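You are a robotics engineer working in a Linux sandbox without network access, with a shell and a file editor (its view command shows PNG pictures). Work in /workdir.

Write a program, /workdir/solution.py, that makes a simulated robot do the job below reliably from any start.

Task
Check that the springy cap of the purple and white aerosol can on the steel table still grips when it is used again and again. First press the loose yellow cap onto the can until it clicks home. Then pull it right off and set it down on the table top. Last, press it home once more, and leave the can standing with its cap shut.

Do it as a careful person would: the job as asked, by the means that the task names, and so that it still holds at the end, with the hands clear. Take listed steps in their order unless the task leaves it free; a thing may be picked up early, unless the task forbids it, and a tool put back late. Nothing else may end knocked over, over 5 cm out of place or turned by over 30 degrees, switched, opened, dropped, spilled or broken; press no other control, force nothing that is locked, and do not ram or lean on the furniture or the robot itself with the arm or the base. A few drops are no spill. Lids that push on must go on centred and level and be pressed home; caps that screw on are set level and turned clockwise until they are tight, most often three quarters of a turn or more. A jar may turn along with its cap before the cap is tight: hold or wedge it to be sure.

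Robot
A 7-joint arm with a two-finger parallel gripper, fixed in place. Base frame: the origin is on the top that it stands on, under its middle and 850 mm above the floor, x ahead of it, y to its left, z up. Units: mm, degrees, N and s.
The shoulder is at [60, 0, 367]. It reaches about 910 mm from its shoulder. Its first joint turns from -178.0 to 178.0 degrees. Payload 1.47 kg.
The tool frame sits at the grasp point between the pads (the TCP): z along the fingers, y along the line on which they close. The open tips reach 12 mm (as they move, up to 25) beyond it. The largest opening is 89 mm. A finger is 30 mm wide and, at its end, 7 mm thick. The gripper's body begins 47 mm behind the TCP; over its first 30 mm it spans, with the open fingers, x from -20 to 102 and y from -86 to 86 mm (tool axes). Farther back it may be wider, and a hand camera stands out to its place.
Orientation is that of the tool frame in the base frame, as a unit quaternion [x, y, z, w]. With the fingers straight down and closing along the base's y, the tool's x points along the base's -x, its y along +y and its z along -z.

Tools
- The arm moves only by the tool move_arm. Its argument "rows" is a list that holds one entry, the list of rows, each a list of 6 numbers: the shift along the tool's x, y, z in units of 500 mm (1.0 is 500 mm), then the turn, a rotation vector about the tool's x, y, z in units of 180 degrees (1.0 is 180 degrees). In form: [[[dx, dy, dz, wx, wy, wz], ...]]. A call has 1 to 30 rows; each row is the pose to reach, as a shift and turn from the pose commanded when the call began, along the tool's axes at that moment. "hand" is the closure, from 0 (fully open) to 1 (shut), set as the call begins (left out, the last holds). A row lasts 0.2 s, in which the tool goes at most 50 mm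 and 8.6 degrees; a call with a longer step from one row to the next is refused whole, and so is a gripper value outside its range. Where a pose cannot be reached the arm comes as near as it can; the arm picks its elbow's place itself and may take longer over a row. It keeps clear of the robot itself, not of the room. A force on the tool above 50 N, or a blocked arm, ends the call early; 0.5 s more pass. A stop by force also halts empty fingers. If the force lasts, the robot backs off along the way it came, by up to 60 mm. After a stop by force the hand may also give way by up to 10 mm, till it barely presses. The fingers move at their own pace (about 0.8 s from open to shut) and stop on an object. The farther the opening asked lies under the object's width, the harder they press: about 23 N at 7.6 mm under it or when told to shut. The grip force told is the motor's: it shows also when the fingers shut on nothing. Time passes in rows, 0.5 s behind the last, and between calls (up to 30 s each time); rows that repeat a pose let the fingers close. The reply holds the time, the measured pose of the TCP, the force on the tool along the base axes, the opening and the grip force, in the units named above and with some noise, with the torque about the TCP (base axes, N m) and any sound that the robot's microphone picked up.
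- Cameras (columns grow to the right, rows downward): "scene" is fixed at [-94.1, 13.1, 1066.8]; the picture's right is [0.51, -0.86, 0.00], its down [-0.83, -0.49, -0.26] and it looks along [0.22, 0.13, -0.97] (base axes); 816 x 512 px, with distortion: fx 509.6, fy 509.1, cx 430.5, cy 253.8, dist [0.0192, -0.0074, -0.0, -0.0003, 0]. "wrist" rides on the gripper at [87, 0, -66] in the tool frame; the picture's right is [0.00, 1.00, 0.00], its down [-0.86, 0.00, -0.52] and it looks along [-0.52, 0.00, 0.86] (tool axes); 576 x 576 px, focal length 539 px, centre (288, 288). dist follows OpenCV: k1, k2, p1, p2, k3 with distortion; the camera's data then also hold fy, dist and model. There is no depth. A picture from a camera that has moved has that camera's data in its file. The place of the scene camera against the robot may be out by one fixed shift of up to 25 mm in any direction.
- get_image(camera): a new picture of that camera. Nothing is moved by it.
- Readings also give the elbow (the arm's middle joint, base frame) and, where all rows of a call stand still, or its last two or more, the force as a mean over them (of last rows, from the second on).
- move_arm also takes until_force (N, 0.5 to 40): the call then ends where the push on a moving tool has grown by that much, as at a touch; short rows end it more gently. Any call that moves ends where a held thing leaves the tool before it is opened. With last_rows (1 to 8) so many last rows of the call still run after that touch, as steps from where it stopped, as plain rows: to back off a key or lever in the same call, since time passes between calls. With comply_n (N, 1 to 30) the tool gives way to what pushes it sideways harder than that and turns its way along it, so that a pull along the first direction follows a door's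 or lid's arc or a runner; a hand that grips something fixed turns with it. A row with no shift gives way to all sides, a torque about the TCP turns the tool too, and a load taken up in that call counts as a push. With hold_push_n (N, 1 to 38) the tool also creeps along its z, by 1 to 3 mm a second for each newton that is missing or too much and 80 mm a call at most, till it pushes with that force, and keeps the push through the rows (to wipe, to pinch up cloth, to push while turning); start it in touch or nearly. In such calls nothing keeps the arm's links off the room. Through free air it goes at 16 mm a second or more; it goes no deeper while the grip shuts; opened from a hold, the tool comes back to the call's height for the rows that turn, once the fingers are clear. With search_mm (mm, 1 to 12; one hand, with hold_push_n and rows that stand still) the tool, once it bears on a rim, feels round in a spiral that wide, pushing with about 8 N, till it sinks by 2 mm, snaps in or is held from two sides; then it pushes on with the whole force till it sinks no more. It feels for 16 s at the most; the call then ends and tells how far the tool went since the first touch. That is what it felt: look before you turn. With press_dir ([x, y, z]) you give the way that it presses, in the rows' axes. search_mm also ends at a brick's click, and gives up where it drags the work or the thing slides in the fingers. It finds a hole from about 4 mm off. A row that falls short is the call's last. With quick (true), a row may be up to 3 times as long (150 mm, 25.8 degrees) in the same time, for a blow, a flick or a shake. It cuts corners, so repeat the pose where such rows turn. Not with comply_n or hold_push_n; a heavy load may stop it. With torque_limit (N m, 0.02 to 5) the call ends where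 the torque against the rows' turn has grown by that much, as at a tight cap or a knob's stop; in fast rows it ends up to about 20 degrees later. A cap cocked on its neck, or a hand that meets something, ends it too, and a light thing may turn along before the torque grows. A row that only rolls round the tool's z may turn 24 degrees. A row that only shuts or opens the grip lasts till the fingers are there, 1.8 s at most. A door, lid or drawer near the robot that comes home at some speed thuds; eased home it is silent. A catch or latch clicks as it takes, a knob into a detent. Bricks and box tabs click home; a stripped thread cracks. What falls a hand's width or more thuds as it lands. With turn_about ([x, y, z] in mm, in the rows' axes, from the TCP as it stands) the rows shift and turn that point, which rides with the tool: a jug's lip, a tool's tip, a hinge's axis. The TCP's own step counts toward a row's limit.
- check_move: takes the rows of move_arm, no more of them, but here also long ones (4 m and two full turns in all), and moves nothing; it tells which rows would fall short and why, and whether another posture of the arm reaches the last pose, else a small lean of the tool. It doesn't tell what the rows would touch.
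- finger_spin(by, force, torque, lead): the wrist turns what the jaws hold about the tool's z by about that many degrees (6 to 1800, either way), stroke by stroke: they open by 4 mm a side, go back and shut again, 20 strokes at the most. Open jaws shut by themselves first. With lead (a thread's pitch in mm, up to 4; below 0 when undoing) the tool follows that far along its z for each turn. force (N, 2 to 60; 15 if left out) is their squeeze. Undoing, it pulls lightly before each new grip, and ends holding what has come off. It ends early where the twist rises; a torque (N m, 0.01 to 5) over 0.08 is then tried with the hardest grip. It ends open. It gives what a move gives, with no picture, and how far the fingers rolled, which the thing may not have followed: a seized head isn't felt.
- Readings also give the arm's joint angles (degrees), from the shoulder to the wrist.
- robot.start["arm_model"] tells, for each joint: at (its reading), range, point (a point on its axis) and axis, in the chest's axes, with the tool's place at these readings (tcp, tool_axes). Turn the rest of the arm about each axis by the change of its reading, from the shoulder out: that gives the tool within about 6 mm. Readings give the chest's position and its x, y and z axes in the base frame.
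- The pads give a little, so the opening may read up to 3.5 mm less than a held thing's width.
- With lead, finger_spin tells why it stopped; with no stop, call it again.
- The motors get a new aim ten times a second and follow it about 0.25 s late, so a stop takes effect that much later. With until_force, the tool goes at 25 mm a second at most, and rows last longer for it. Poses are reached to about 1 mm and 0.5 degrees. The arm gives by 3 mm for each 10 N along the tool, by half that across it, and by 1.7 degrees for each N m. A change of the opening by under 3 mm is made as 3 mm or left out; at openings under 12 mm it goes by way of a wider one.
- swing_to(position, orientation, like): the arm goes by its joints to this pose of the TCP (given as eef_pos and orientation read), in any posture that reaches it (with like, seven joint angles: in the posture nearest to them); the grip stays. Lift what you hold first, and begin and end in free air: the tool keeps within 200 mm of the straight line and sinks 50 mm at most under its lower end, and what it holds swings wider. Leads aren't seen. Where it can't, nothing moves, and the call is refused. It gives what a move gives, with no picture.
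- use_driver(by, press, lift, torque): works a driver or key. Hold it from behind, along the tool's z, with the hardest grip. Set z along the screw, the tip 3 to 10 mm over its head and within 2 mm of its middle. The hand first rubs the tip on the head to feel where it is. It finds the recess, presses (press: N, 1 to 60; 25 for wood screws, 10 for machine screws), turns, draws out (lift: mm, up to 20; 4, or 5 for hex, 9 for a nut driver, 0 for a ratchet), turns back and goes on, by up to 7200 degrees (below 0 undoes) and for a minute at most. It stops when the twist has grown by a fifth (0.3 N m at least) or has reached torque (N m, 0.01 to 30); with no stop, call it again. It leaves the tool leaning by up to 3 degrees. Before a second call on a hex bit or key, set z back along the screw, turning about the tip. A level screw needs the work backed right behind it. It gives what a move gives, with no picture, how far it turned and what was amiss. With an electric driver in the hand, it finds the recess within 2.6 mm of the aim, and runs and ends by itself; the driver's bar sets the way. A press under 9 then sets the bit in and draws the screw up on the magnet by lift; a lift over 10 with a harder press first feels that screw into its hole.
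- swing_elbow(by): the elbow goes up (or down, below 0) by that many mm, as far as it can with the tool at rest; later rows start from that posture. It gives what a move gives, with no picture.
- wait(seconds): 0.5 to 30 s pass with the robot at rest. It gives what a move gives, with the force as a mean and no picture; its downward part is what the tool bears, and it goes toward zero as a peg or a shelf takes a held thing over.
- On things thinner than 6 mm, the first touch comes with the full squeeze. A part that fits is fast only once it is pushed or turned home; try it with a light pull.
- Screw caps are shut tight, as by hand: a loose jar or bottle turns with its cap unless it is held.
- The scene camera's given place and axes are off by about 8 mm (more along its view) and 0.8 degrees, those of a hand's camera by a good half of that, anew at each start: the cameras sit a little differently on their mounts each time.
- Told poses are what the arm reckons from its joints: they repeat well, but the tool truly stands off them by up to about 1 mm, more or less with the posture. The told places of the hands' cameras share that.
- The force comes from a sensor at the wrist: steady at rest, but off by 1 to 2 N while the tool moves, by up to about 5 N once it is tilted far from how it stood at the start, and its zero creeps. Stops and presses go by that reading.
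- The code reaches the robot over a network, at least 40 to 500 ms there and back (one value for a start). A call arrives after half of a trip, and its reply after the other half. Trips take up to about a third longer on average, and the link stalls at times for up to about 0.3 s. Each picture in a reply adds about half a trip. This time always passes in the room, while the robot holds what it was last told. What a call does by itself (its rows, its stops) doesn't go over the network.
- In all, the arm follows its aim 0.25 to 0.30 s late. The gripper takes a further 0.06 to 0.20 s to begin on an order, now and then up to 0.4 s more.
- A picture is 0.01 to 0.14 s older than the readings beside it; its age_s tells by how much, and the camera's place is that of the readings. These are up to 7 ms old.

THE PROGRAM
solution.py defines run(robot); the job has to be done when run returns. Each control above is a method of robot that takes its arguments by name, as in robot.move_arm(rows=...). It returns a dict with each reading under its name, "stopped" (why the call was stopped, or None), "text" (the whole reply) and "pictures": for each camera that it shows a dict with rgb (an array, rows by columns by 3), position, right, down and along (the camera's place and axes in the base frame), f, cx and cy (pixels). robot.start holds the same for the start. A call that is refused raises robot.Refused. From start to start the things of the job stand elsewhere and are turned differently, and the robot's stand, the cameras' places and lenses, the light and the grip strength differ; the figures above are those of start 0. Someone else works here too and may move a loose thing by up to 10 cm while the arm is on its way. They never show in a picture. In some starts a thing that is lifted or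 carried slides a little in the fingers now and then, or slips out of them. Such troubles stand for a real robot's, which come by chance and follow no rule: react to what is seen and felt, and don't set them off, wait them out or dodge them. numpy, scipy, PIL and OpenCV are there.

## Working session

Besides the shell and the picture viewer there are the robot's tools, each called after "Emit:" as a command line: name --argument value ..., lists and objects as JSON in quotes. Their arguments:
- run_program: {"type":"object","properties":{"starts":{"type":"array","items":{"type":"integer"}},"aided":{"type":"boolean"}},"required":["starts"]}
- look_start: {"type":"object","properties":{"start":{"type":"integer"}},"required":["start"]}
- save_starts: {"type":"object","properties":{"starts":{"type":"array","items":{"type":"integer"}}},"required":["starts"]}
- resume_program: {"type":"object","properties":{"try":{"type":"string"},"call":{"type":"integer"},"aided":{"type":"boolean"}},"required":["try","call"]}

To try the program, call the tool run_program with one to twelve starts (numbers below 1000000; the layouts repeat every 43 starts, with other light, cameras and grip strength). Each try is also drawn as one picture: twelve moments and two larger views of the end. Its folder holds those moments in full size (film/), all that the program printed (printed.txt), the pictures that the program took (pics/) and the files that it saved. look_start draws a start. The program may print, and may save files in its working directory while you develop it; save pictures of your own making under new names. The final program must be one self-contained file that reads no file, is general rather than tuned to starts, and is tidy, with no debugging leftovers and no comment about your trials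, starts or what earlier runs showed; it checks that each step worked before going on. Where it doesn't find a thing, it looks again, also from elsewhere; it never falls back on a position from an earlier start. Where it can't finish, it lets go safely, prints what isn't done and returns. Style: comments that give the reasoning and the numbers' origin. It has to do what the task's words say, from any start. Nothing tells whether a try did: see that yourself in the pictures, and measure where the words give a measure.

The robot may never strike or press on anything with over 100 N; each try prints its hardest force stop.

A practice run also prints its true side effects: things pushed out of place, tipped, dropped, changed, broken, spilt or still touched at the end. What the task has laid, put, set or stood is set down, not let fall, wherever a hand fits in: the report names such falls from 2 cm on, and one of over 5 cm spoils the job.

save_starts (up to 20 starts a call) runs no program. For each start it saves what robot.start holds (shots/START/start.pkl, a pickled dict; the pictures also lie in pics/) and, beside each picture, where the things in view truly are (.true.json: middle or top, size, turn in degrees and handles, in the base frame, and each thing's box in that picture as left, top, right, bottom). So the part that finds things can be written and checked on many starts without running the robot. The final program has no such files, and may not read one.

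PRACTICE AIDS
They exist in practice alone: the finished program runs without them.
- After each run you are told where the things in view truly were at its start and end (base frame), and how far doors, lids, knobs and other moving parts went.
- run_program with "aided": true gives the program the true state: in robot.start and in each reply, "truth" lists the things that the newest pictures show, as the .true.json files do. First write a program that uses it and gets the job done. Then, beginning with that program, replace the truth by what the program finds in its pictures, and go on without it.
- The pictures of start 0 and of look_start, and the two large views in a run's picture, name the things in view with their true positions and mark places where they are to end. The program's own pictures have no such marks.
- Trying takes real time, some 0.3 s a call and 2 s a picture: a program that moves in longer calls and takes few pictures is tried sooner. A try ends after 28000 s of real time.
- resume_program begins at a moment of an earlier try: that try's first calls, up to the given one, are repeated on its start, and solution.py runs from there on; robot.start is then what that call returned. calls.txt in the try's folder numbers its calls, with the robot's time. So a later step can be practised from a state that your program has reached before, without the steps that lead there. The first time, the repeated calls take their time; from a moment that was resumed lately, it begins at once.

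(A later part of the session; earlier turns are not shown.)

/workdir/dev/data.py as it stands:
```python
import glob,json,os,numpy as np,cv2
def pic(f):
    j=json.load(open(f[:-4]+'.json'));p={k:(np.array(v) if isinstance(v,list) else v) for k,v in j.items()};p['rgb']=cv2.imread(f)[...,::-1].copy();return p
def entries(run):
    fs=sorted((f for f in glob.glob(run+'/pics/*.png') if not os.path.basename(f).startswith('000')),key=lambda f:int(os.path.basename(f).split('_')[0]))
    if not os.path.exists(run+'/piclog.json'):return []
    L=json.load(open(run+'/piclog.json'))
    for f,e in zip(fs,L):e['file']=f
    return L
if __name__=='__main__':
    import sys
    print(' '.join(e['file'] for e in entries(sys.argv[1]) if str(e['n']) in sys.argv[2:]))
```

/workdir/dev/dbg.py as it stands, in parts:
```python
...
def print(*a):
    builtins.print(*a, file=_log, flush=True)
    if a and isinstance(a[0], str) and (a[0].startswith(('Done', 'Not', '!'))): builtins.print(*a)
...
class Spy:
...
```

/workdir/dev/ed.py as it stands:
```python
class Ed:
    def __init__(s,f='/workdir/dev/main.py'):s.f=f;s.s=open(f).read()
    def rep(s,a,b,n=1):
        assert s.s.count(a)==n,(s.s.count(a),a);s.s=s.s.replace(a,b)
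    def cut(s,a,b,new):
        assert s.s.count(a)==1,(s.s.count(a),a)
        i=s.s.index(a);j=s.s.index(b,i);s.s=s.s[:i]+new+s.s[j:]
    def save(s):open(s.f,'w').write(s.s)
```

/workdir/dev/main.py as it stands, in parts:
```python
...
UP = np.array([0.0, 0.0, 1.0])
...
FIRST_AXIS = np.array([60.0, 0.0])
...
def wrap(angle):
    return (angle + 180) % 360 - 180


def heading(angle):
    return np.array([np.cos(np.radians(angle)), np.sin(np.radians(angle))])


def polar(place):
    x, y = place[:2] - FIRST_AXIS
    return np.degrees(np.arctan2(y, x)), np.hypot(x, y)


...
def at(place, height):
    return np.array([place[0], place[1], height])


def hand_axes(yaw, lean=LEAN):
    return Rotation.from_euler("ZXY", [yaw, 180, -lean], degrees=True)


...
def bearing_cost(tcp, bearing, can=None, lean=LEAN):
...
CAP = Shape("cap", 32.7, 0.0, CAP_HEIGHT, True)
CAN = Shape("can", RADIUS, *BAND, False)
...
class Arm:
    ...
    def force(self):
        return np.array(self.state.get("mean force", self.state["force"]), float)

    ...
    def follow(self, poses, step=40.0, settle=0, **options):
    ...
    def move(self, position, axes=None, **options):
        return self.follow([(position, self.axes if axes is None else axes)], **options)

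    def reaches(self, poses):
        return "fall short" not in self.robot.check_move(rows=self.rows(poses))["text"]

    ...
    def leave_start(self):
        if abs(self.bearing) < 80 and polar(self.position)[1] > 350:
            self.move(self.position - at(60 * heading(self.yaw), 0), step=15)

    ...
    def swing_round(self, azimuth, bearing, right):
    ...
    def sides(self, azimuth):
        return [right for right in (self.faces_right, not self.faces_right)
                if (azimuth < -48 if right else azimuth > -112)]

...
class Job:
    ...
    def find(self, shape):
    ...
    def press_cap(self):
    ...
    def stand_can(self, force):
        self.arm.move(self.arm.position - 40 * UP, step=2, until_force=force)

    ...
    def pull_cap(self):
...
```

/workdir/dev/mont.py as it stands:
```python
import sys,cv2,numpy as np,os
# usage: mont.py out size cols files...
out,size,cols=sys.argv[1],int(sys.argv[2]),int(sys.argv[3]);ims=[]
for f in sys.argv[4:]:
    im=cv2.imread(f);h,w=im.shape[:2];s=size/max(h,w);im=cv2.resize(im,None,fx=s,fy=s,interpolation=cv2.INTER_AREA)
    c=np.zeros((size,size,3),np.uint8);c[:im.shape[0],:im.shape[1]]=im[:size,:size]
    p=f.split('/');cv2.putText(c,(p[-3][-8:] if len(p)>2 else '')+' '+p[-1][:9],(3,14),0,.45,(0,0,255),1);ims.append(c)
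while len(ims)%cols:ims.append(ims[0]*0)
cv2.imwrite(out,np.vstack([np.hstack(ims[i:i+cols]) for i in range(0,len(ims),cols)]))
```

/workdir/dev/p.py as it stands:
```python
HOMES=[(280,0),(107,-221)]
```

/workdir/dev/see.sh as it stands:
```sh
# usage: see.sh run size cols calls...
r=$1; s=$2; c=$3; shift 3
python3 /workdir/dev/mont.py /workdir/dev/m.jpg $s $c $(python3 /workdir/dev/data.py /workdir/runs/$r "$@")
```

```bash
cd /workdir/dev && sed -n '/^44 /,/^96 /p' ../runs/068_start18/log.txt | sed 's/press_cap\/pick_cap\///' | cut -c1-170 | grep -v 'draw_in\|can None'; sh see.sh 068_start18 400 5 45 59 63 75 79
```

```text
44 t206 grasp_cap [209.9 -17.3 140.2] F [ 0.1 -0.1  0. ] w 88.8 g 0.0   
45 grasp_cap/note PIC wrist [('aer', [107.0, -221.0, 115.0], 0), ('lid', [158.0, -14.0, 41.0], 154)]
     cap 0.54 [167.  -17.4  63.5] [-40.   13.2] sup [0.6 1.  0.1 1. ]
46 t208 grasp_cap [189.9 -16.8  95.1] F [ 0.4 -0.2  0.2] w 88.8 g 0.1   
47 t211 grasp_cap [162.4 -12.9  51.1] F [0.3 0.1 0.2] w 88.8 g 0.1   
48 t213 grasp_cap/grip [162.4 -13.   51.2] F [0.2 0.  0.4] w 61.3 g 5.1   
49 t214 grasp_cap [188.1 -11.5  96.1] F [ 0.3  0.1 -0.3] w 61.3 g 5.9   
51 t218 set_down_cap/lower_cap/go_over/swing_to [271.9  -0.1 319.8] F [ 0.   0.1 -0.1] w 61.3 g 5.4 [ -8 -54  -4 159   9  78  73]  
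53 t220 set_down_cap/lower_cap/go_over [280.1  -0.  269.6] F [0.3 0.2 0.2] w 61.3 g 5.9 [ -8 -49  -4 166  10  67  71]  
54 t228 set_down_cap/lower_cap [279.6   0.3  88.2] F [ 0.2  0.  -0.2] w 61.3 g 6.0   
55 t231 set_down_cap/lower_cap [279.7  -0.1  52.4] F [ 0.1  0.1 -0.2] w 61.3 g 5.9  stopped in row 9: the force on the tool changed by as much as wa 
56 t233 set_down_cap [279.2  22.2  41.7] F [ 0.8 -0.1  4.6] w 61.6 g 6.4   
57 t236 set_down_cap/grip [279.2  22.3  41.8] F [0.1 0.2 0.1] w 88.8 g 0.1   
58 t238 set_down_cap [278.4  21.3 138.7] F [ 0.  -0.2  0. ] w 88.8 g 0.1   
59 set_down_cap/note PIC wrist [('aer', [107.0, -221.0, 115.0], 0), ('lid', [275.0, 43.0, 33.0], 89)]
     cap 0.95 [272.   76.1  26. ] [  5.7 -57. ] sup [0.6 1.  1.  1. ]
61 t243 grasp_cap/go_over/swing_to [236.3  37.8 319.6] F [0.4 0.2 0.2] w 88.8 g 0.0 [ 10 -51   0 156   1  87   5]  
63 t244 grasp_cap/go_over [275.   46.1 270.5] F [0.1 0.3 0.1] w 88.8 g 0.0 [ 10 -38   0 158   1  72   5]  
64 t250 grasp_cap [274.2  46.3 139.7] F [0.3 0.2 0.2] w 88.8 g 0.0   
65 grasp_cap/note PIC wrist [('aer', [107.0, -221.0, 115.0], 0), ('lid', [275.0, 43.0, 33.0], 89)]
     cap 1.03 [276.3  13.9  28.2] [-5.6 57. ] sup [0.  1.  0.9 1. ]
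66 t252 grasp_cap [274.   43.3  95.4] F [0.3 0.2 0. ] w 88.8 g 0.0   
67 t254 grasp_cap [272.8  44.2  50.9] F [0.2 0.2 0.1] w 88.8 g 0.0   
68 t256 grasp_cap/grip [273.   44.2  51.4] F [0.2 0.1 1.3] w 56.4 g 3.3   
69 t257 grasp_cap [274.   43.6  95.5] F [ 0.2  0.2 -0.1] w 56.4 g 3.3   
71 t262 set_down_cap/lower_cap/go_over/swing_to [271.9  -0.4 320. ] F [0.2 0.2 0. ] w 54.8 g 0.0 [ -8 -54  -4 159   9  78  73] the held thing left the tool; the commanded
72 t264 set_down_cap/lower_cap/go_over/grip [271.9  -0.4 320. ] F [ 0.2  0.3 -0. ] w 50.8 g 0.0 [ -8 -54  -4 159   9  78  73]  
73 t266 set_down_cap/grip [271.9  -0.4 320. ] F [ 0.2  0.3 -0. ] w 88.8 g 0.0   
74 t267 set_down_cap [271.8  -0.4 365. ] F [ 0.1  0.3 -0.2] w 88.8 g 0.0   
75 set_down_cap/note PIC wrist [('aer', [107.0, -221.0, 115.0], 0), ('lid', [341.0, 33.0, 30.0], 0)]
     cap 1.00 [342.1  34.3  -4.3] [-0.  0.] sup [0.1 0.3 1.  1. ]
76 t269 grasp_cap/go_over/swing_to [300.   29.3 319.8] F [-0.4  0.3  0. ] w 88.8 g 0.1 [  0 -58  -1 163   8  67 130]  
78 t271 grasp_cap/go_over [342.1  34.5 270.6] F [0.1 0.2 0. ] w 88.8 g 0.0 [  2 -43   0 165  11  50 128]  
79 t277 grasp_cap [341.8  34.1 139.6] F [0.1 0.3 0. ] w 88.8 g 0.1   
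80 grasp_cap/note PIC wrist [('aer', [107.0, -221.0, 115.0], 0), ('lid', [341.0, 33.0, 30.0], 0)]
     cap 1.00 [343.3  33.9  -5.8] [-0.1  0.1] sup [0.2 0.6 1.  1. ]
81 t278 grasp_cap [343.7  33.8  95.2] F [ 0.1  0.2 -0.2] w 88.8 g 0.1   
82 t282 grasp_cap [343.2  34.   34.4] F [-1.   0.4  3.1] w 88.8 g 0.1   
83 t284 grasp_cap/grip [343.1  33.7  34.1] F [-0.3  0.4  4.8] w 61.3 g 5.0   
84 t285 grasp_cap [343.1  34.8  76.4] F [ 0.   0.4 -0.5] w 60.8 g 4.8   
86 t289 press_cap/go_over/swing_to [ 101.1 -198.8  320.5] F [ 0.1  0.3 -0.1] w 60.8 g 4.2 [-12 -92 -47 154 -39 104 119]  
88 t290 press_cap/go_over [  92.5 -228.7  304.9] F [0.1 0.2 0. ] w 60.8 g 4.2 [-11 -90 -52 152 -45 102 117]  
89 press_cap/line_up PIC wrist [('aer', [107.0, -221.0, 115.0], 0), ('lid', [88.0, -231.0, 282.0], 0)]
     held [  88.5 -231.1  249.7] [ 0.1 -0.1] sup [1. 1. 0. 1.]
     can [ 108.8 -220.8   -4.1] [0.  0.1] sup [0.5 0.2 0.8 0.8 0.2 0.8 0.1 0.7]
     diff [-20.3 -10.8  53.8]
90 t293 press_cap/line_up [ 112.8 -217.3  268.6] F [ 0.2  0.1 -0.1] w 64.8 g 13.1   
91 press_cap/line_up PIC wrist [('aer', [107.0, -221.0, 115.0], 0), ('lid', [108.0, -220.0, 246.0], 0)]
     held [ 110.9 -218.7  211.1] [-0.4 -0.1] sup [1. 1. 0. 1.]
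     can [ 109.7 -219.9   -4.9] [-0.1 -0.1] sup [0.  0.6 0.8 0.8 0.2 0.6 0.  0.7]
     diff [ 1.7  1.4 16. ]
92 t294 press_cap/line_up [ 110.9 -219.1  271. ] F [0.2 0.4 0. ] w 64.8 g 14.5   
93 press_cap/line_up PIC wrist [('aer', [107.0, -221.0, 115.0], 0), ('lid', [106.0, -222.0, 249.0], 0)]
     held [ 108.7 -220.6  213.5] [-0.4 -0.1] sup [1. 1. 0. 1.]
     can [ 109.6 -220.1   -4.5] [-0.1 -0. ] sup [0.1 0.4 0.8 0.8 0.2 0.7 0.1 0.7]
     diff [-0.5 -0.4 18. ]
94 t299 press_cap [ 111.1 -219.   252.3] F [0.3 1.1 1.2] w 64.8 g 27.4  stopped in row 16: the force on the tool changed by as much as w ['heard: snap']
95 t301 press_cap/release/grip [ 111.2 -219.   252.2] F [0.2 0.3 0.2] w 88.8 g 0.1   
96 t302 press_cap/release [ 111.4 -218.5  295.9] F [ 0.2  0.2 -0.1] w 88.8 g 0.0   
```

View /workdir/runs/068_start18/film.png

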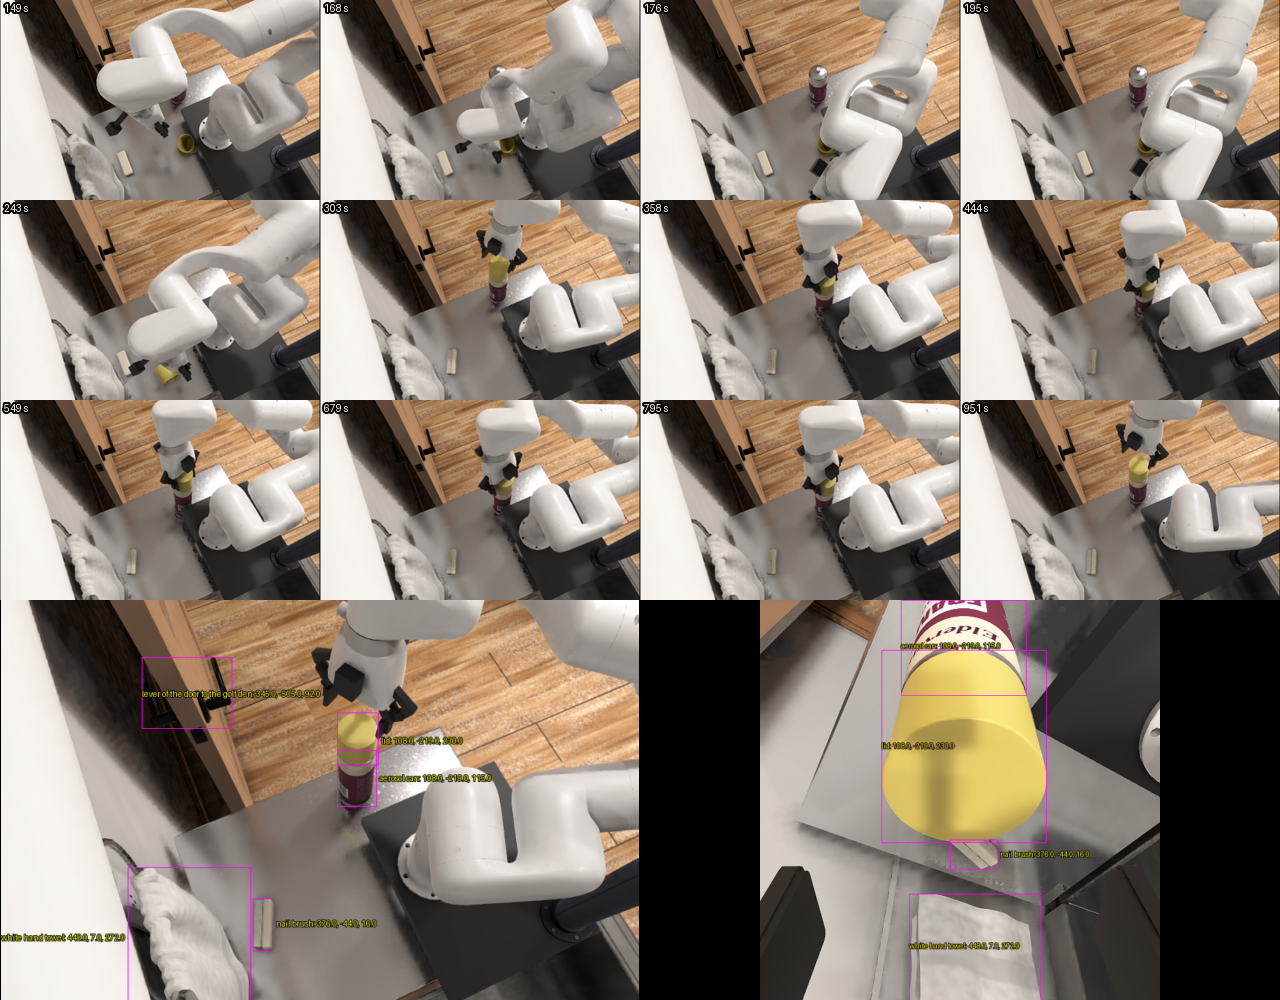

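```bash
cd /workdir/dev && sh see.sh 068_start18 450 4 65 75 80 89; ls ../runs/068_start18/pics | sed -n 1,8p; sed -n '/^7[0-2]/p;/^8[1-4]/p' ../runs/068_start18/calls.txt | cut -c1-200 | head; grep -h -A3 -i brush ../runs/068_start18/pics/*.json | head
```

```text
124_scene.json
124_scene.png
127_wrist.json
127_wrist.png
128_scene.json
128_scene.png
130_wrist.json
130_wrist.png
70 101.8 s get_image
71 103.6 s swing_to
72 103.7 s check_move
81 111.8 s get_image
82 119.8 s move_arm
83 122.1 s move_arm
84 123.9 s move_arm
```

View /workdir/dev/m.jpg

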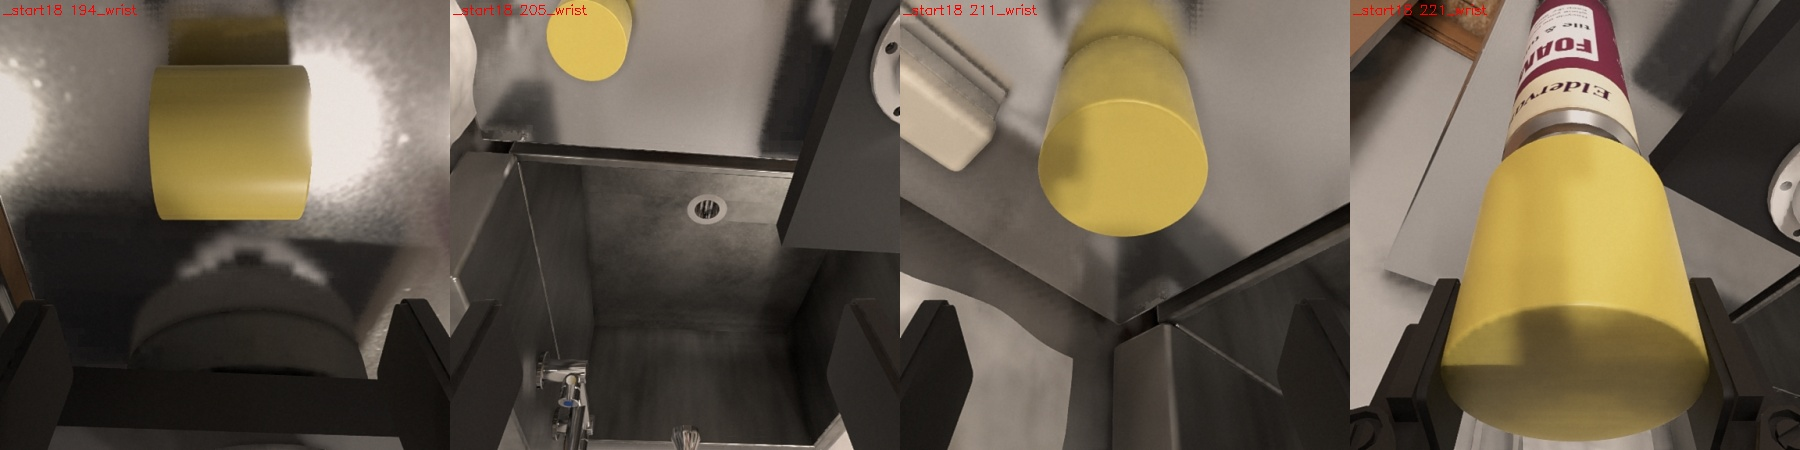

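```bash
cd /workdir/dev && sed -n '/^97 /,/^145 /p' ../runs/068_start18/log.txt | sed 's/pull_cap\///' | cut -c1-130 | grep -v 'draw_in\|can None'; sed -n '/^388 /,/^414 /p' ../runs/068_start18/log.txt | sed 's/pull_cap\///' | cut -c1-130 | grep -v push | sed -n '1,14p;22,40p'
```

```text
97 grip_can/over_shut_can PIC wrist [('aer', [107.0, -221.0, 115.0], 0), ('lid', [107.0, -221.0, 230.0], 0)]
     can [ 109.5 -220.6   -3.1] [-0.   0.1] sup [0.  0.2 0.4 0.7 0.2 0.6 0.5 0.5]
     seated [ 109.8 -220.1  193.5] [-0.5 -0.1] sup [0.8 1.  1.  0.9]
     diff [ 0.4  0.2 -3.4]
98 t303 grip_can [ 109.4 -220.5  288.9] F [0.2 0.2 0. ] w 88.8 g 0.0   
99 t307 grip_can [ 109.3 -220.7  233.5] F [0.2 0.2 0.1] w 88.8 g 0.1   
100 t309 grip_can/grip [ 109.3 -220.6  233.6] F [-0.1  0.7  0.4] w 64.5 g 24.6   
101 t311 lift [ 109.3 -220.2  243.1] F [ 0.3  0.3 -4.9] w 64.5 g 24.1   
102 t312 carry [ 109.2 -221.4  243.8] F [ 0.3  0.2 -5.3] w 64.5 g 24.4   
103 t312 carry [ 109.7 -214.5  242.6] F [ 0.2  0.1 -4.9] w 64.5 g 24.9   
104 t313 carry [ 109.6 -208.7  243.7] F [ 0.   0.1 -4.6] w 64.5 g 25.1   
105 t314 carry [ 110.4 -203.8  243. ] F [ 0.   0.1 -4.8] w 64.5 g 24.5   
106 t315 carry [ 110.6 -198.3  242.7] F [ 0.1 -0.1 -4.8] w 64.5 g 24.1   
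107 t316 carry [ 110.9 -191.2  243.6] F [ 0.   0.3 -4.7] w 64.5 g 24.3   
108 t317 carry [ 111.1 -186.4  242.5] F [ 0.   0.  -4.8] w 64.5 g 24.1   
109 t318 carry [ 110.9 -179.9  243.2] F [ 0.1  0.1 -4.9] w 64.5 g 24.6   
110 t319 carry [ 111.8 -175.1  242.9] F [ 0.3  0.1 -4.9] w 64.5 g 24.3   
111 t320 carry [ 112.  -168.7  243.2] F [ 0.3  0.1 -5.3] w 64.5 g 24.0   
112 t322 rub/stand_can [ 111.7 -168.9  234.3] F [ 0.1  0.3 -4.7] w 64.5 g 24.4  stopped in row 7: the force on the tool changed by
113 t323 rub [ 112.7 -168.6  238.9] F [ 0.4  0.3 -4.8] w 64.5 g 24.1   
114 t326 rub [ 110.9 -180.7  239.2] F [ 0.1  0.4 -4.9] w 64.5 g 24.2   
115 t328 rub [ 111.6 -177.3  248.5] F [ 0.2  0.3 -5. ] w 64.5 g 24.3   
     push 2.0 4.0 0.1
116 t329 rub [ 111.8 -182.   239.4] F [ 0.2  0.2 -4.9] w 64.5 g 24.6   
117 t332 rub [ 111.8 -176.3  248.3] F [ 0.2  0.4 -5. ] w 64.5 g 24.4   
     push 3.5 4.0 -0.0
118 t333 rub [ 111.5 -180.5  239. ] F [ 0.3  0.2 -4.9] w 64.5 g 25.0   
119 t336 rub [ 111.8 -174.3  249.2] F [ 0.2  0.4 -4.9] w 64.5 g 24.4   
     push 5.0 4.0 -0.0
120 t337 rub [ 111.9 -179.6  239. ] F [ 0.2  0.3 -4.6] w 64.5 g 24.8   
121 t340 rub [ 111.5 -172.9  248.5] F [ 0.3  0.3 -5. ] w 64.5 g 24.2   
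     push 6.5 4.0 0.1
122 t341 rub [ 111.6 -177.3  238.9] F [ 0.2  0.2 -4.8] w 64.5 g 24.8   
123 t344 rub [ 112.  -172.2  249.6] F [ 0.3  0.4 -5. ] w 64.5 g 24.8   
     push 8.0 4.0 0.0
124 t345 rub [ 111.4 -175.8  238.9] F [ 0.3  0.3 -4.8] w 64.5 g 24.4   
125 t347 rub [ 111.6 -170.4  248.7] F [ 0.2  0.3 -4.9] w 64.5 g 24.5   
     push 9.5 4.0 0.1
126 t348 rub [ 112.2 -174.7  238.9] F [ 0.2  0.3 -4.8] w 64.5 g 23.9   
127 t351 rub [ 111.  -169.   248.5] F [ 0.2 -0.6 -5.7] w 64.5 g 24.6   
     push 11.0 4.0 1.0
128 t352 rub [ 112.2 -172.3  239.3] F [ 0.2  0.4 -4.8] w 64.5 g 24.7   
129 t355 rub [ 111.5 -165.9  249. ] F [-0.  -0.8 -4.7] w 64.5 g 24.9   
     push 11.5 3.0 1.2
130 t356 rub [ 112.3 -169.6  239.1] F [ 0.2  0.4 -4.9] w 64.5 g 24.4   
131 t358 rub [ 111.4 -162.5  248.9] F [ 0.1 -0.3 -5.2] w 64.5 g 25.2   
     push 12.0 2.0 0.7
132 t360 rub [ 111.2 -165.9  239.7] F [ 0.2  0.5 -5. ] w 64.5 g 24.8   
133 t362 rub [ 112.4 -159.8  249.2] F [ 0.2 -0.  -5.2] w 64.5 g 23.9   
     push 12.5 1.0 0.4
134 t363 rub [ 111.3 -162.6  239.4] F [ 0.2  0.5 -5. ] w 64.5 g 24.9   
135 t366 rub [ 112.  -158.5  248.6] F [ 0.  -0.9 -5.6] w 64.5 g 24.5   
     push 14.0 1.0 1.3
136 t367 rub [ 111.8 -161.3  239.9] F [ 0.1  0.1 -4.7] w 64.5 g 24.1   
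137 t369 rub [ 111.9 -154.3  249.2] F [ 0.1 -0.9 -5. ] w 64.5 g 24.6   
     push 14.5 0.0 1.3
138 t371 rub [ 111.6 -157.3  238.9] F [ 0.1  0.2 -4.8] w 64.5 g 24.5   
139 t373 rub [ 111.4 -151.8  249.7] F [ 0.1 -0.5 -5.5] w 64.5 g 24.3   
     push 15.0 -1.0 0.9
140 t374 rub [ 111.9 -154.8  239.3] F [ 0.3  0.4 -4.9] w 64.5 g 24.7   
141 t377 rub [ 111.9 -148.1  248.9] F [-0.2 -0.9 -5.2] w 64.5 g 24.8   
     push 15.5 -2.0 1.3
142 t378 rub [ 111.5 -151.7  239.4] F [ 0.   0.4 -4.6] w 64.5 g 24.3   
143 t379 rub [ 111.7 -169.   238.7] F [ 0.3  0.6 -5. ] w 64.5 g 24.6   
144 t382 stand_can [ 111.6 -170.2  234.4] F [ 0.2  0.2 -5.1] w 64.5 g 24.7  stopped in row 8: the force on the tool changed by as 
145 t383 release/grip [ 111.9 -169.3  234.4] F [ 0.1  0.3 -0.6] w 88.3 g 0.1   
388 t815 grip_can [ 112.4 -171.1  290.5] F [0.1 0.  0.1] w 88.3 g 0.0   
389 t819 grip_can [ 113.  -169.6  232.6] F [0.2 0.  0. ] w 88.3 g 0.1   
390 t820 grip_can/grip [ 112.9 -169.7  232.8] F [-0.4 -0.2  0.5] w 64.5 g 25.2   
391 t822 lift [ 113.2 -169.8  242.6] F [ 0.1  0.  -5.1] w 64.5 g 25.4   
392 t823 carry [ 112.1 -168.7  242.1] F [ 0.1  0.  -5.1] w 64.5 g 24.9   
393 t825 rub/stand_can [ 112.2 -169.2  232.9] F [ 0.  -0.1 -3. ] w 64.5 g 24.8  stopped in row 7: the force on the tool changed by
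394 t826 rub [ 111.7 -169.1  237.7] F [ 0.4  0.4 -4.7] w 64.5 g 24.7   
395 t829 rub [ 112.4 -179.9  237.6] F [ 0.2  0.  -5.1] w 64.5 g 24.6   
396 t831 rub [ 112.4 -178.2  248.1] F [ 0.1 -0.  -5.1] w 64.5 g 24.8   
397 t832 rub [ 112.6 -181.9  236.9] F [ 0.2 -0.1 -4.9] w 64.5 g 24.8   
398 t835 rub [ 111.7 -176.8  248.3] F [ 0.1  0.1 -5.1] w 64.5 g 24.7   
399 t836 rub [ 112.1 -180.3  237.5] F [ 0.2  0.1 -5. ] w 64.5 g 25.2   
400 t838 rub [ 112.4 -175.2  247.6] F [ 0.2 -0.  -5.1] w 64.5 g 25.2   
401 t840 rub [ 112.2 -179.8  237. ] F [ 0.2  0.  -4.8] w 64.5 g 25.0   
409 t855 rub [ 112.5 -172.6  237.4] F [ 0.   0.  -4.9] w 64.5 g 24.8   
410 t858 rub [ 112.1 -168.5  247.8] F [ 0.2  0.1 -0.2] w 64.5 g 24.9   ['heard: pop']
411 t859 pull_cap [ 112.1 -168.   305.1] F [ 0.1  0.2 -0.3] w 64.5 g 14.4   
412 note PIC wrist [('aer', [111.0, -160.0, 115.0], 0), ('lid', [113.0, -170.0, 303.0], 4)]
     can [ 110.8 -156.5   -5.1] [ 0.1 -0.2] sup [0.  0.4 0.8 0.6 0.7 0.5 0.4 0.9]
413 t861 set_down_cap/lower_cap/go_over/draw_in [ 111.7 -168.   320.5] F [ 0.1  0.2 -0.3] w 64.5 g 14.7 [  1 -83 -47 150 -34 112  
414 t862 set_down_cap/lower_cap/go_over/swing_to [240.2   0.5 320.4] F [-0.2 -0.1 -0.2] w 64.5 g 14.4 [  0 -51   0 156   0  87   0
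```

```bash
cd /workdir && cat > dev/x5.py <<'E'

# experiment: firm rubs with the pads facing the stand
LIMIT = 5000
def rub(self):
    arm, inward = self.arm, -at(self.normal, 0); P = []
    self.stand_can(4)
    yaw = min(YAWS, key=lambda y: abs(wrap(y - arm.yaw)))
    axes, start = hand_axes(yaw), arm.position + 5 * UP
    arm.move(start, step=2.2); arm.move(start, axes, settle=3)
    free, depth = arm.force, 5.0
    for _ in range(12):
        low = start + depth * inward
        arm.move(low, axes, step=2.5)
        if 'pop' in arm.sounds: P.append('POPin'); break
        arm.move(low + 14 * UP, axes, step=STEP)
        if 'pop' in arm.sounds: P.append('POP'); break
        push = (free - arm.force) @ inward; P.append('%.1f/%.1f' % (push, -arm.force[2]))
        arm.follow([(low + 14 * UP - 6 * inward, axes), (low - 6 * inward, axes)], step=5)
        if 'pop' in arm.sounds: P.append('POPback'); break
        depth += 2.5
        if push > 7: break
    builtins.print('yaw %.0f' % yaw, *P); self.k += 1
    if 'pop' not in arm.sounds: arm.move(start, axes, step=4)
    if self.k >= ROUNDS: raise SystemExit
Job.rub = rub
def run(robot):
    robot = Spy(robot); job = Job(robot); job.can = np.array(CAN0, float); job.homes = [np.array(HOME0, float), job.can.copy()]; job.k = 0
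    with suppress(SystemExit):
        while True:
            job.pull_cap(); job.press_cap()
E
printf 'CAN0=(109,-220);HOME0=(280,0);ROUNDS=6;YAWS=(0,180);STEP=3\n' > dev/p.py; cat dev/main.py dev/dbg.py dev/x5.py dev/p.py > solution.py; grep -n '' runs/068_start18/calls.txt | sed -n '194,199p'
```

```text
194:194 299.0 s move_arm
195:195 300.8 s move_arm
196:196 302.0 s move_arm
197:197 302.1 s get_image
198:198 303.4 s move_arm
199:199 306.8 s move_arm
```

Emit:
resume_program --try "068_start18" --call 196

```text
start 18: the program crashed; ended at 330 s after 32 calls; force stops 0; side effects: none; picture: runs/069_start18/film.png
truly, at the start (base frame, mm): aerosol can middle [107.0, -221.0, 115.0], turned -34.0 degrees; steel side table top [170.0, -53.0, 0.0], turned -90.0 degrees; lever of the door to the golf den middle [345.0, -505.0, 92.0], turned to -0.0 degrees (shut 0.0, open 40.0)
truly, at the end (base frame, mm): aerosol can middle [107.0, -221.0, 115.0], turned -34.0 degrees; steel side table top [170.0, -53.0, 0.0], turned -90.0 degrees; white hand towel middle [447.0, 8.0, 272.0], its own corners [[446.0, 100.0, 73.0], [453.0, -86.0, 74.0], [455.0, -89.0, 106.0], [456.0, 99.0, 107.0]], 5% lying open; lever of the door to the golf den middle [345.0, -505.0, 92.0], turned to -0.0 degrees (shut 0.0, open 40.0); nail brush middle [405.0, -47.0, 15.0], turned -100.0 degrees
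truly, parts that move: lever of the door to the golf den turns from 0 (shut) to 40 (open) degrees: -0 at the start, -0 to -0 on the way, -0 at the end
Traceback (most recent call last):
  File "solution.py", line 1021, in run
    job.pull_cap(); job.press_cap()
    ~~~~~~~~~~~~^^
  File "solution.py", line 865, in pull_cap
    self.grip_can()
    ~~~~~~~~~~~~~^^
  File "solution.py", line 807, in grip_can
    seat = self.over_shut_can()
  File "solution.py", line 794, in over_shut_can
    raise Failure("the can is not seen standing with its cap shut")
<run_path>.Failure: the can is not seen standing with its cap shut
```

```bash
cd /workdir && python3 - <<'E'
import sys;sys.path.insert(0,'dev')
from ed import Ed
e=Ed('/workdir/dev/x5.py')
e.rep("job.can = np.array(CAN0, float); job.homes = [np.array(HOME0, float), job.can.copy()]; job.k = 0","job.k = 0; job.arm.leave_start(); job.find(CAN); job.cap or job.find(CAP); job.press_cap()")
e.save()
E
cat dev/main.py dev/dbg.py dev/x5.py dev/p.py > solution.py
```

```text
(no output)
```

Emit:
run_program --starts '[18]'

```text
start 18: the program ran to its end; ended at 358 s after 239 calls; force stops 0; side effects: tile foam can was pushed out of place; tile foam can/cap is still touched; picture: runs/070_start18/film.png
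truly, at the start (base frame, mm): aerosol can middle [107.0, -221.0, 115.0], turned -34.0 degrees; steel side table top [170.0, -53.0, 0.0], turned -90.0 degrees; lever of the door to the golf den middle [345.0, -505.0, 92.0], turned to -0.0 degrees (shut 0.0, open 40.0)
truly, at the end (base frame, mm): aerosol can middle [103.0, -161.0, 115.0], turned -10.0 degrees; steel side table top [170.0, -53.0, 0.0], turned -90.0 degrees; lid middle [104.0, -159.0, 250.0], turned -154.0 degrees; white hand towel middle [448.0, 7.0, 272.0], its own corners [[447.0, 98.0, 73.0], [456.0, -87.0, 75.0], [458.0, -90.0, 107.0], [457.0, 98.0, 107.0]], 5% lying open; nail brush middle [400.0, -50.0, 15.0], turned -90.0 degrees
truly, parts that move: lever of the door to the golf den turns from 0 (shut) to 40 (open) degrees: -0 at the start, -0 to -0 on the way, -0 at the end; paper roll of the paper towel holder turns from 0 (shut) to 360 (open) degrees: 0 at the start, 0 to 0 on the way, 0 at the end
yaw 0 -0.1/5.3 -0.2/5.2 POP
yaw 0 -0.1/5.3 -0.2/5.1 0.4/5.8 POP
yaw 0 -0.1/5.2 0.0/5.2 -0.1/5.2 POP
yaw 0 -0.2/5.3 0.0/5.3 0.6/5.3 POP
yaw 0 0.0/5.1 -0.0/5.0 -0.2/5.1 POP
yaw 0 0.0/5.2 0.0/5.0 POP
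```

```bash
cd /workdir && cat > dev/x4.py <<'E'

def run(robot):
    arm = Arm(robot); arm.leave_start()
    spots = [((x, -163), -90) for x in (-10, 30, 60, 90, 125)] + [((171, y), 0) for y in (-117, -80, 80, 140, 200)] + [((x, 246), 90) for x in (125, 60)]
    for right in (False, True):
      for spot, normal in spots:
        tcp = at(spot, 233); az = polar(tcp)[0]; out = []
        if right not in arm.sides(az): continue
        for sign in (1, -1):
            good = []
            b0 = wrap(normal + sign * 70 - az)
            if not arm.swing_round(az, b0, right): out.append('noswing'); continue
            for dev in (50, 35, 20, 0, -20):
                yaw = normal + sign * (90 - dev); ax = hand_axes(yaw)
                far = FIRST_AXIS + 230 * heading(az)
                if arm.reaches([(at(far, 320), ax), (at(far, 240), ax), (tcp, ax), (at(tcp, 305), ax), (at(tcp, 320), ax)]): good.append('%d(%d,c%d)' % (dev, wrap(yaw - az), bearing_cost(tcp, wrap(yaw - az))))
            out.append(' '.join(good) or '-')
        builtins.print('R' if right else 'L', spot, 'az %.0f r %.0f' % polar(tcp), ' | '.join(out))
E
cat dev/main.py dev/dbg.py dev/x4.py > solution.py
```

```text
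(no output)
```

Emit:
resume_program --try "057_start21" --call 28

```text
start 21: the program ran to its end; ended at 174 s after 193 calls; force stops 0; side effects: none; picture: runs/071_start21/film.png
truly, at the start (base frame, mm): aerosol can middle [66.0, -222.0, 115.0], turned -57.0 degrees; steel side table top [83.0, -158.0, 0.0], turned -135.0 degrees; lever of the door to the golf den middle [-113.0, -602.0, 92.0], turned to -0.0 degrees (shut 0.0, open 40.0)
truly, at the end (base frame, mm): aerosol can middle [66.0, -221.0, 115.0], turned -57.0 degrees; lid middle [66.0, -221.0, 230.0], turned -167.0 degrees; white hand towel middle [322.0, -311.0, 272.0], its own corners [[385.0, -246.0, 73.0], [261.0, -384.0, 75.0], [261.0, -387.0, 106.0], [393.0, -253.0, 107.0]], 5% lying open; nail brush middle [247.0, -318.0, 15.0], turned -135.0 degrees
truly, parts that move: lever of the door to the golf den turns from 0 (shut) to 40 (open) degrees: -0 at the start, -0 to -0 on the way, -0 at the end; paper roll of the paper towel holder turns from 0 (shut) to 360 (open) degrees: 0 at the start, 0 to 0 on the way, 0 at the end
L (30, -163) az -100 r 166 50(50,c7) 35(65,c34) 20(80,c70) 0(100,c124) -20(120,c181) | noswing
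L (60, -163) az -90 r 163 50(40,c6) 35(55,c20) 20(70,c52) 0(90,c103) -20(110,c159) | noswing
L (90, -163) az -80 r 166 50(29,c4) 35(44,c6) 20(59,c21) 0(79,c68) -20(99,c122) | 50(-50,c7) 35(-65,c34) 20(-80,c70)
L (125, -163) az -68 r 175 50(18,c2) 35(33,c4) 20(48,c7) 0(68,c12) -20(88,c63) | 50(-61,c9) 35(-76,c33) 20(-91,c72) 0(-111,c129)
L (171, -117) az -47 r 161 50(86,c99) 35(101,c140) 20(116,c183) 0(136,c236) | 50(6,c0) 35(-8,c1) 20(-23,c3) 0(-43,c6) -20(-63,c42)
L (171, -80) az -36 r 137 - | 50(-4,c39) 35(-19,c47) 20(-34,c63) 0(-54,c95)
L (171, 80) az 36 r 137 50(4,c39) 35(19,c47) 20(34,c63) 0(54,c95) | -
L (171, 140) az 52 r 179 50(-11,c1) 35(3,c0) 20(18,c2) 0(38,c5) -20(58,c8) | 50(-91,c63) 35(-106,c105) 20(-121,c147) 0(-141,c198)
L (171, 200) az 61 r 229 50(-20,c30) 35(-5,c24) 20(9,c26) 0(29,c30) -20(49,c26) | 50(-100,c15) 35(-115,c17) 20(-130,c25) 0(-150,c69) -20(-170,c94)
L (125, 246) az 75 r 254 50(54,c48) 35(69,c36) 20(84,c36) 0(104,c36) -20(124,c31) | 50(-25,c56) 35(-40,c54) 20(-55,c47) 0(-75,c36) -20(-95,c35)
L (60, 246) az 90 r 246 50(40,c46) 35(55,c39) 20(70,c27) 0(90,c26) -20(110,c27) | 50(-40,c46) 35(-55,c39) 20(-70,c27) 0(-90,c26) -20(-110,c27)
R (-10, -163) az -113 r 177 50(63,c9) 35(78,c31) 20(93,c71) 0(113,c127) | 50(-16,c2) 35(-31,c4) 20(-46,c7) 0(-66,c10) -20(-86,c53)
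R (30, -163) az -100 r 166 50(50,c7) 35(65,c34) 20(80,c70) 0(100,c124) | 50(-29,c4) 35(-44,c6) 20(-59,c21) 0(-79,c68) -20(-99,c122)
R (60, -163) az -90 r 163 50(40,c6) 35(55,c20) 20(70,c52) 0(90,c103) -20(110,c159) | 50(-40,c6) 35(-55,c20) 20(-70,c52) 0(-90,c103) -20(-110,c159)
R (90, -163) az -80 r 166 50(29,c4) 35(44,c6) 20(59,c21) 0(79,c68) -20(99,c122) | 50(-50,c7) 35(-65,c34) 20(-80,c70) 0(-100,c124)
R (125, -163) az -68 r 175 50(18,c2) 35(33,c4) 20(48,c7) 0(68,c12) -20(88,c63) | 50(-61,c9) 35(-76,c33) 20(-91,c72) 0(-111,c129)
```

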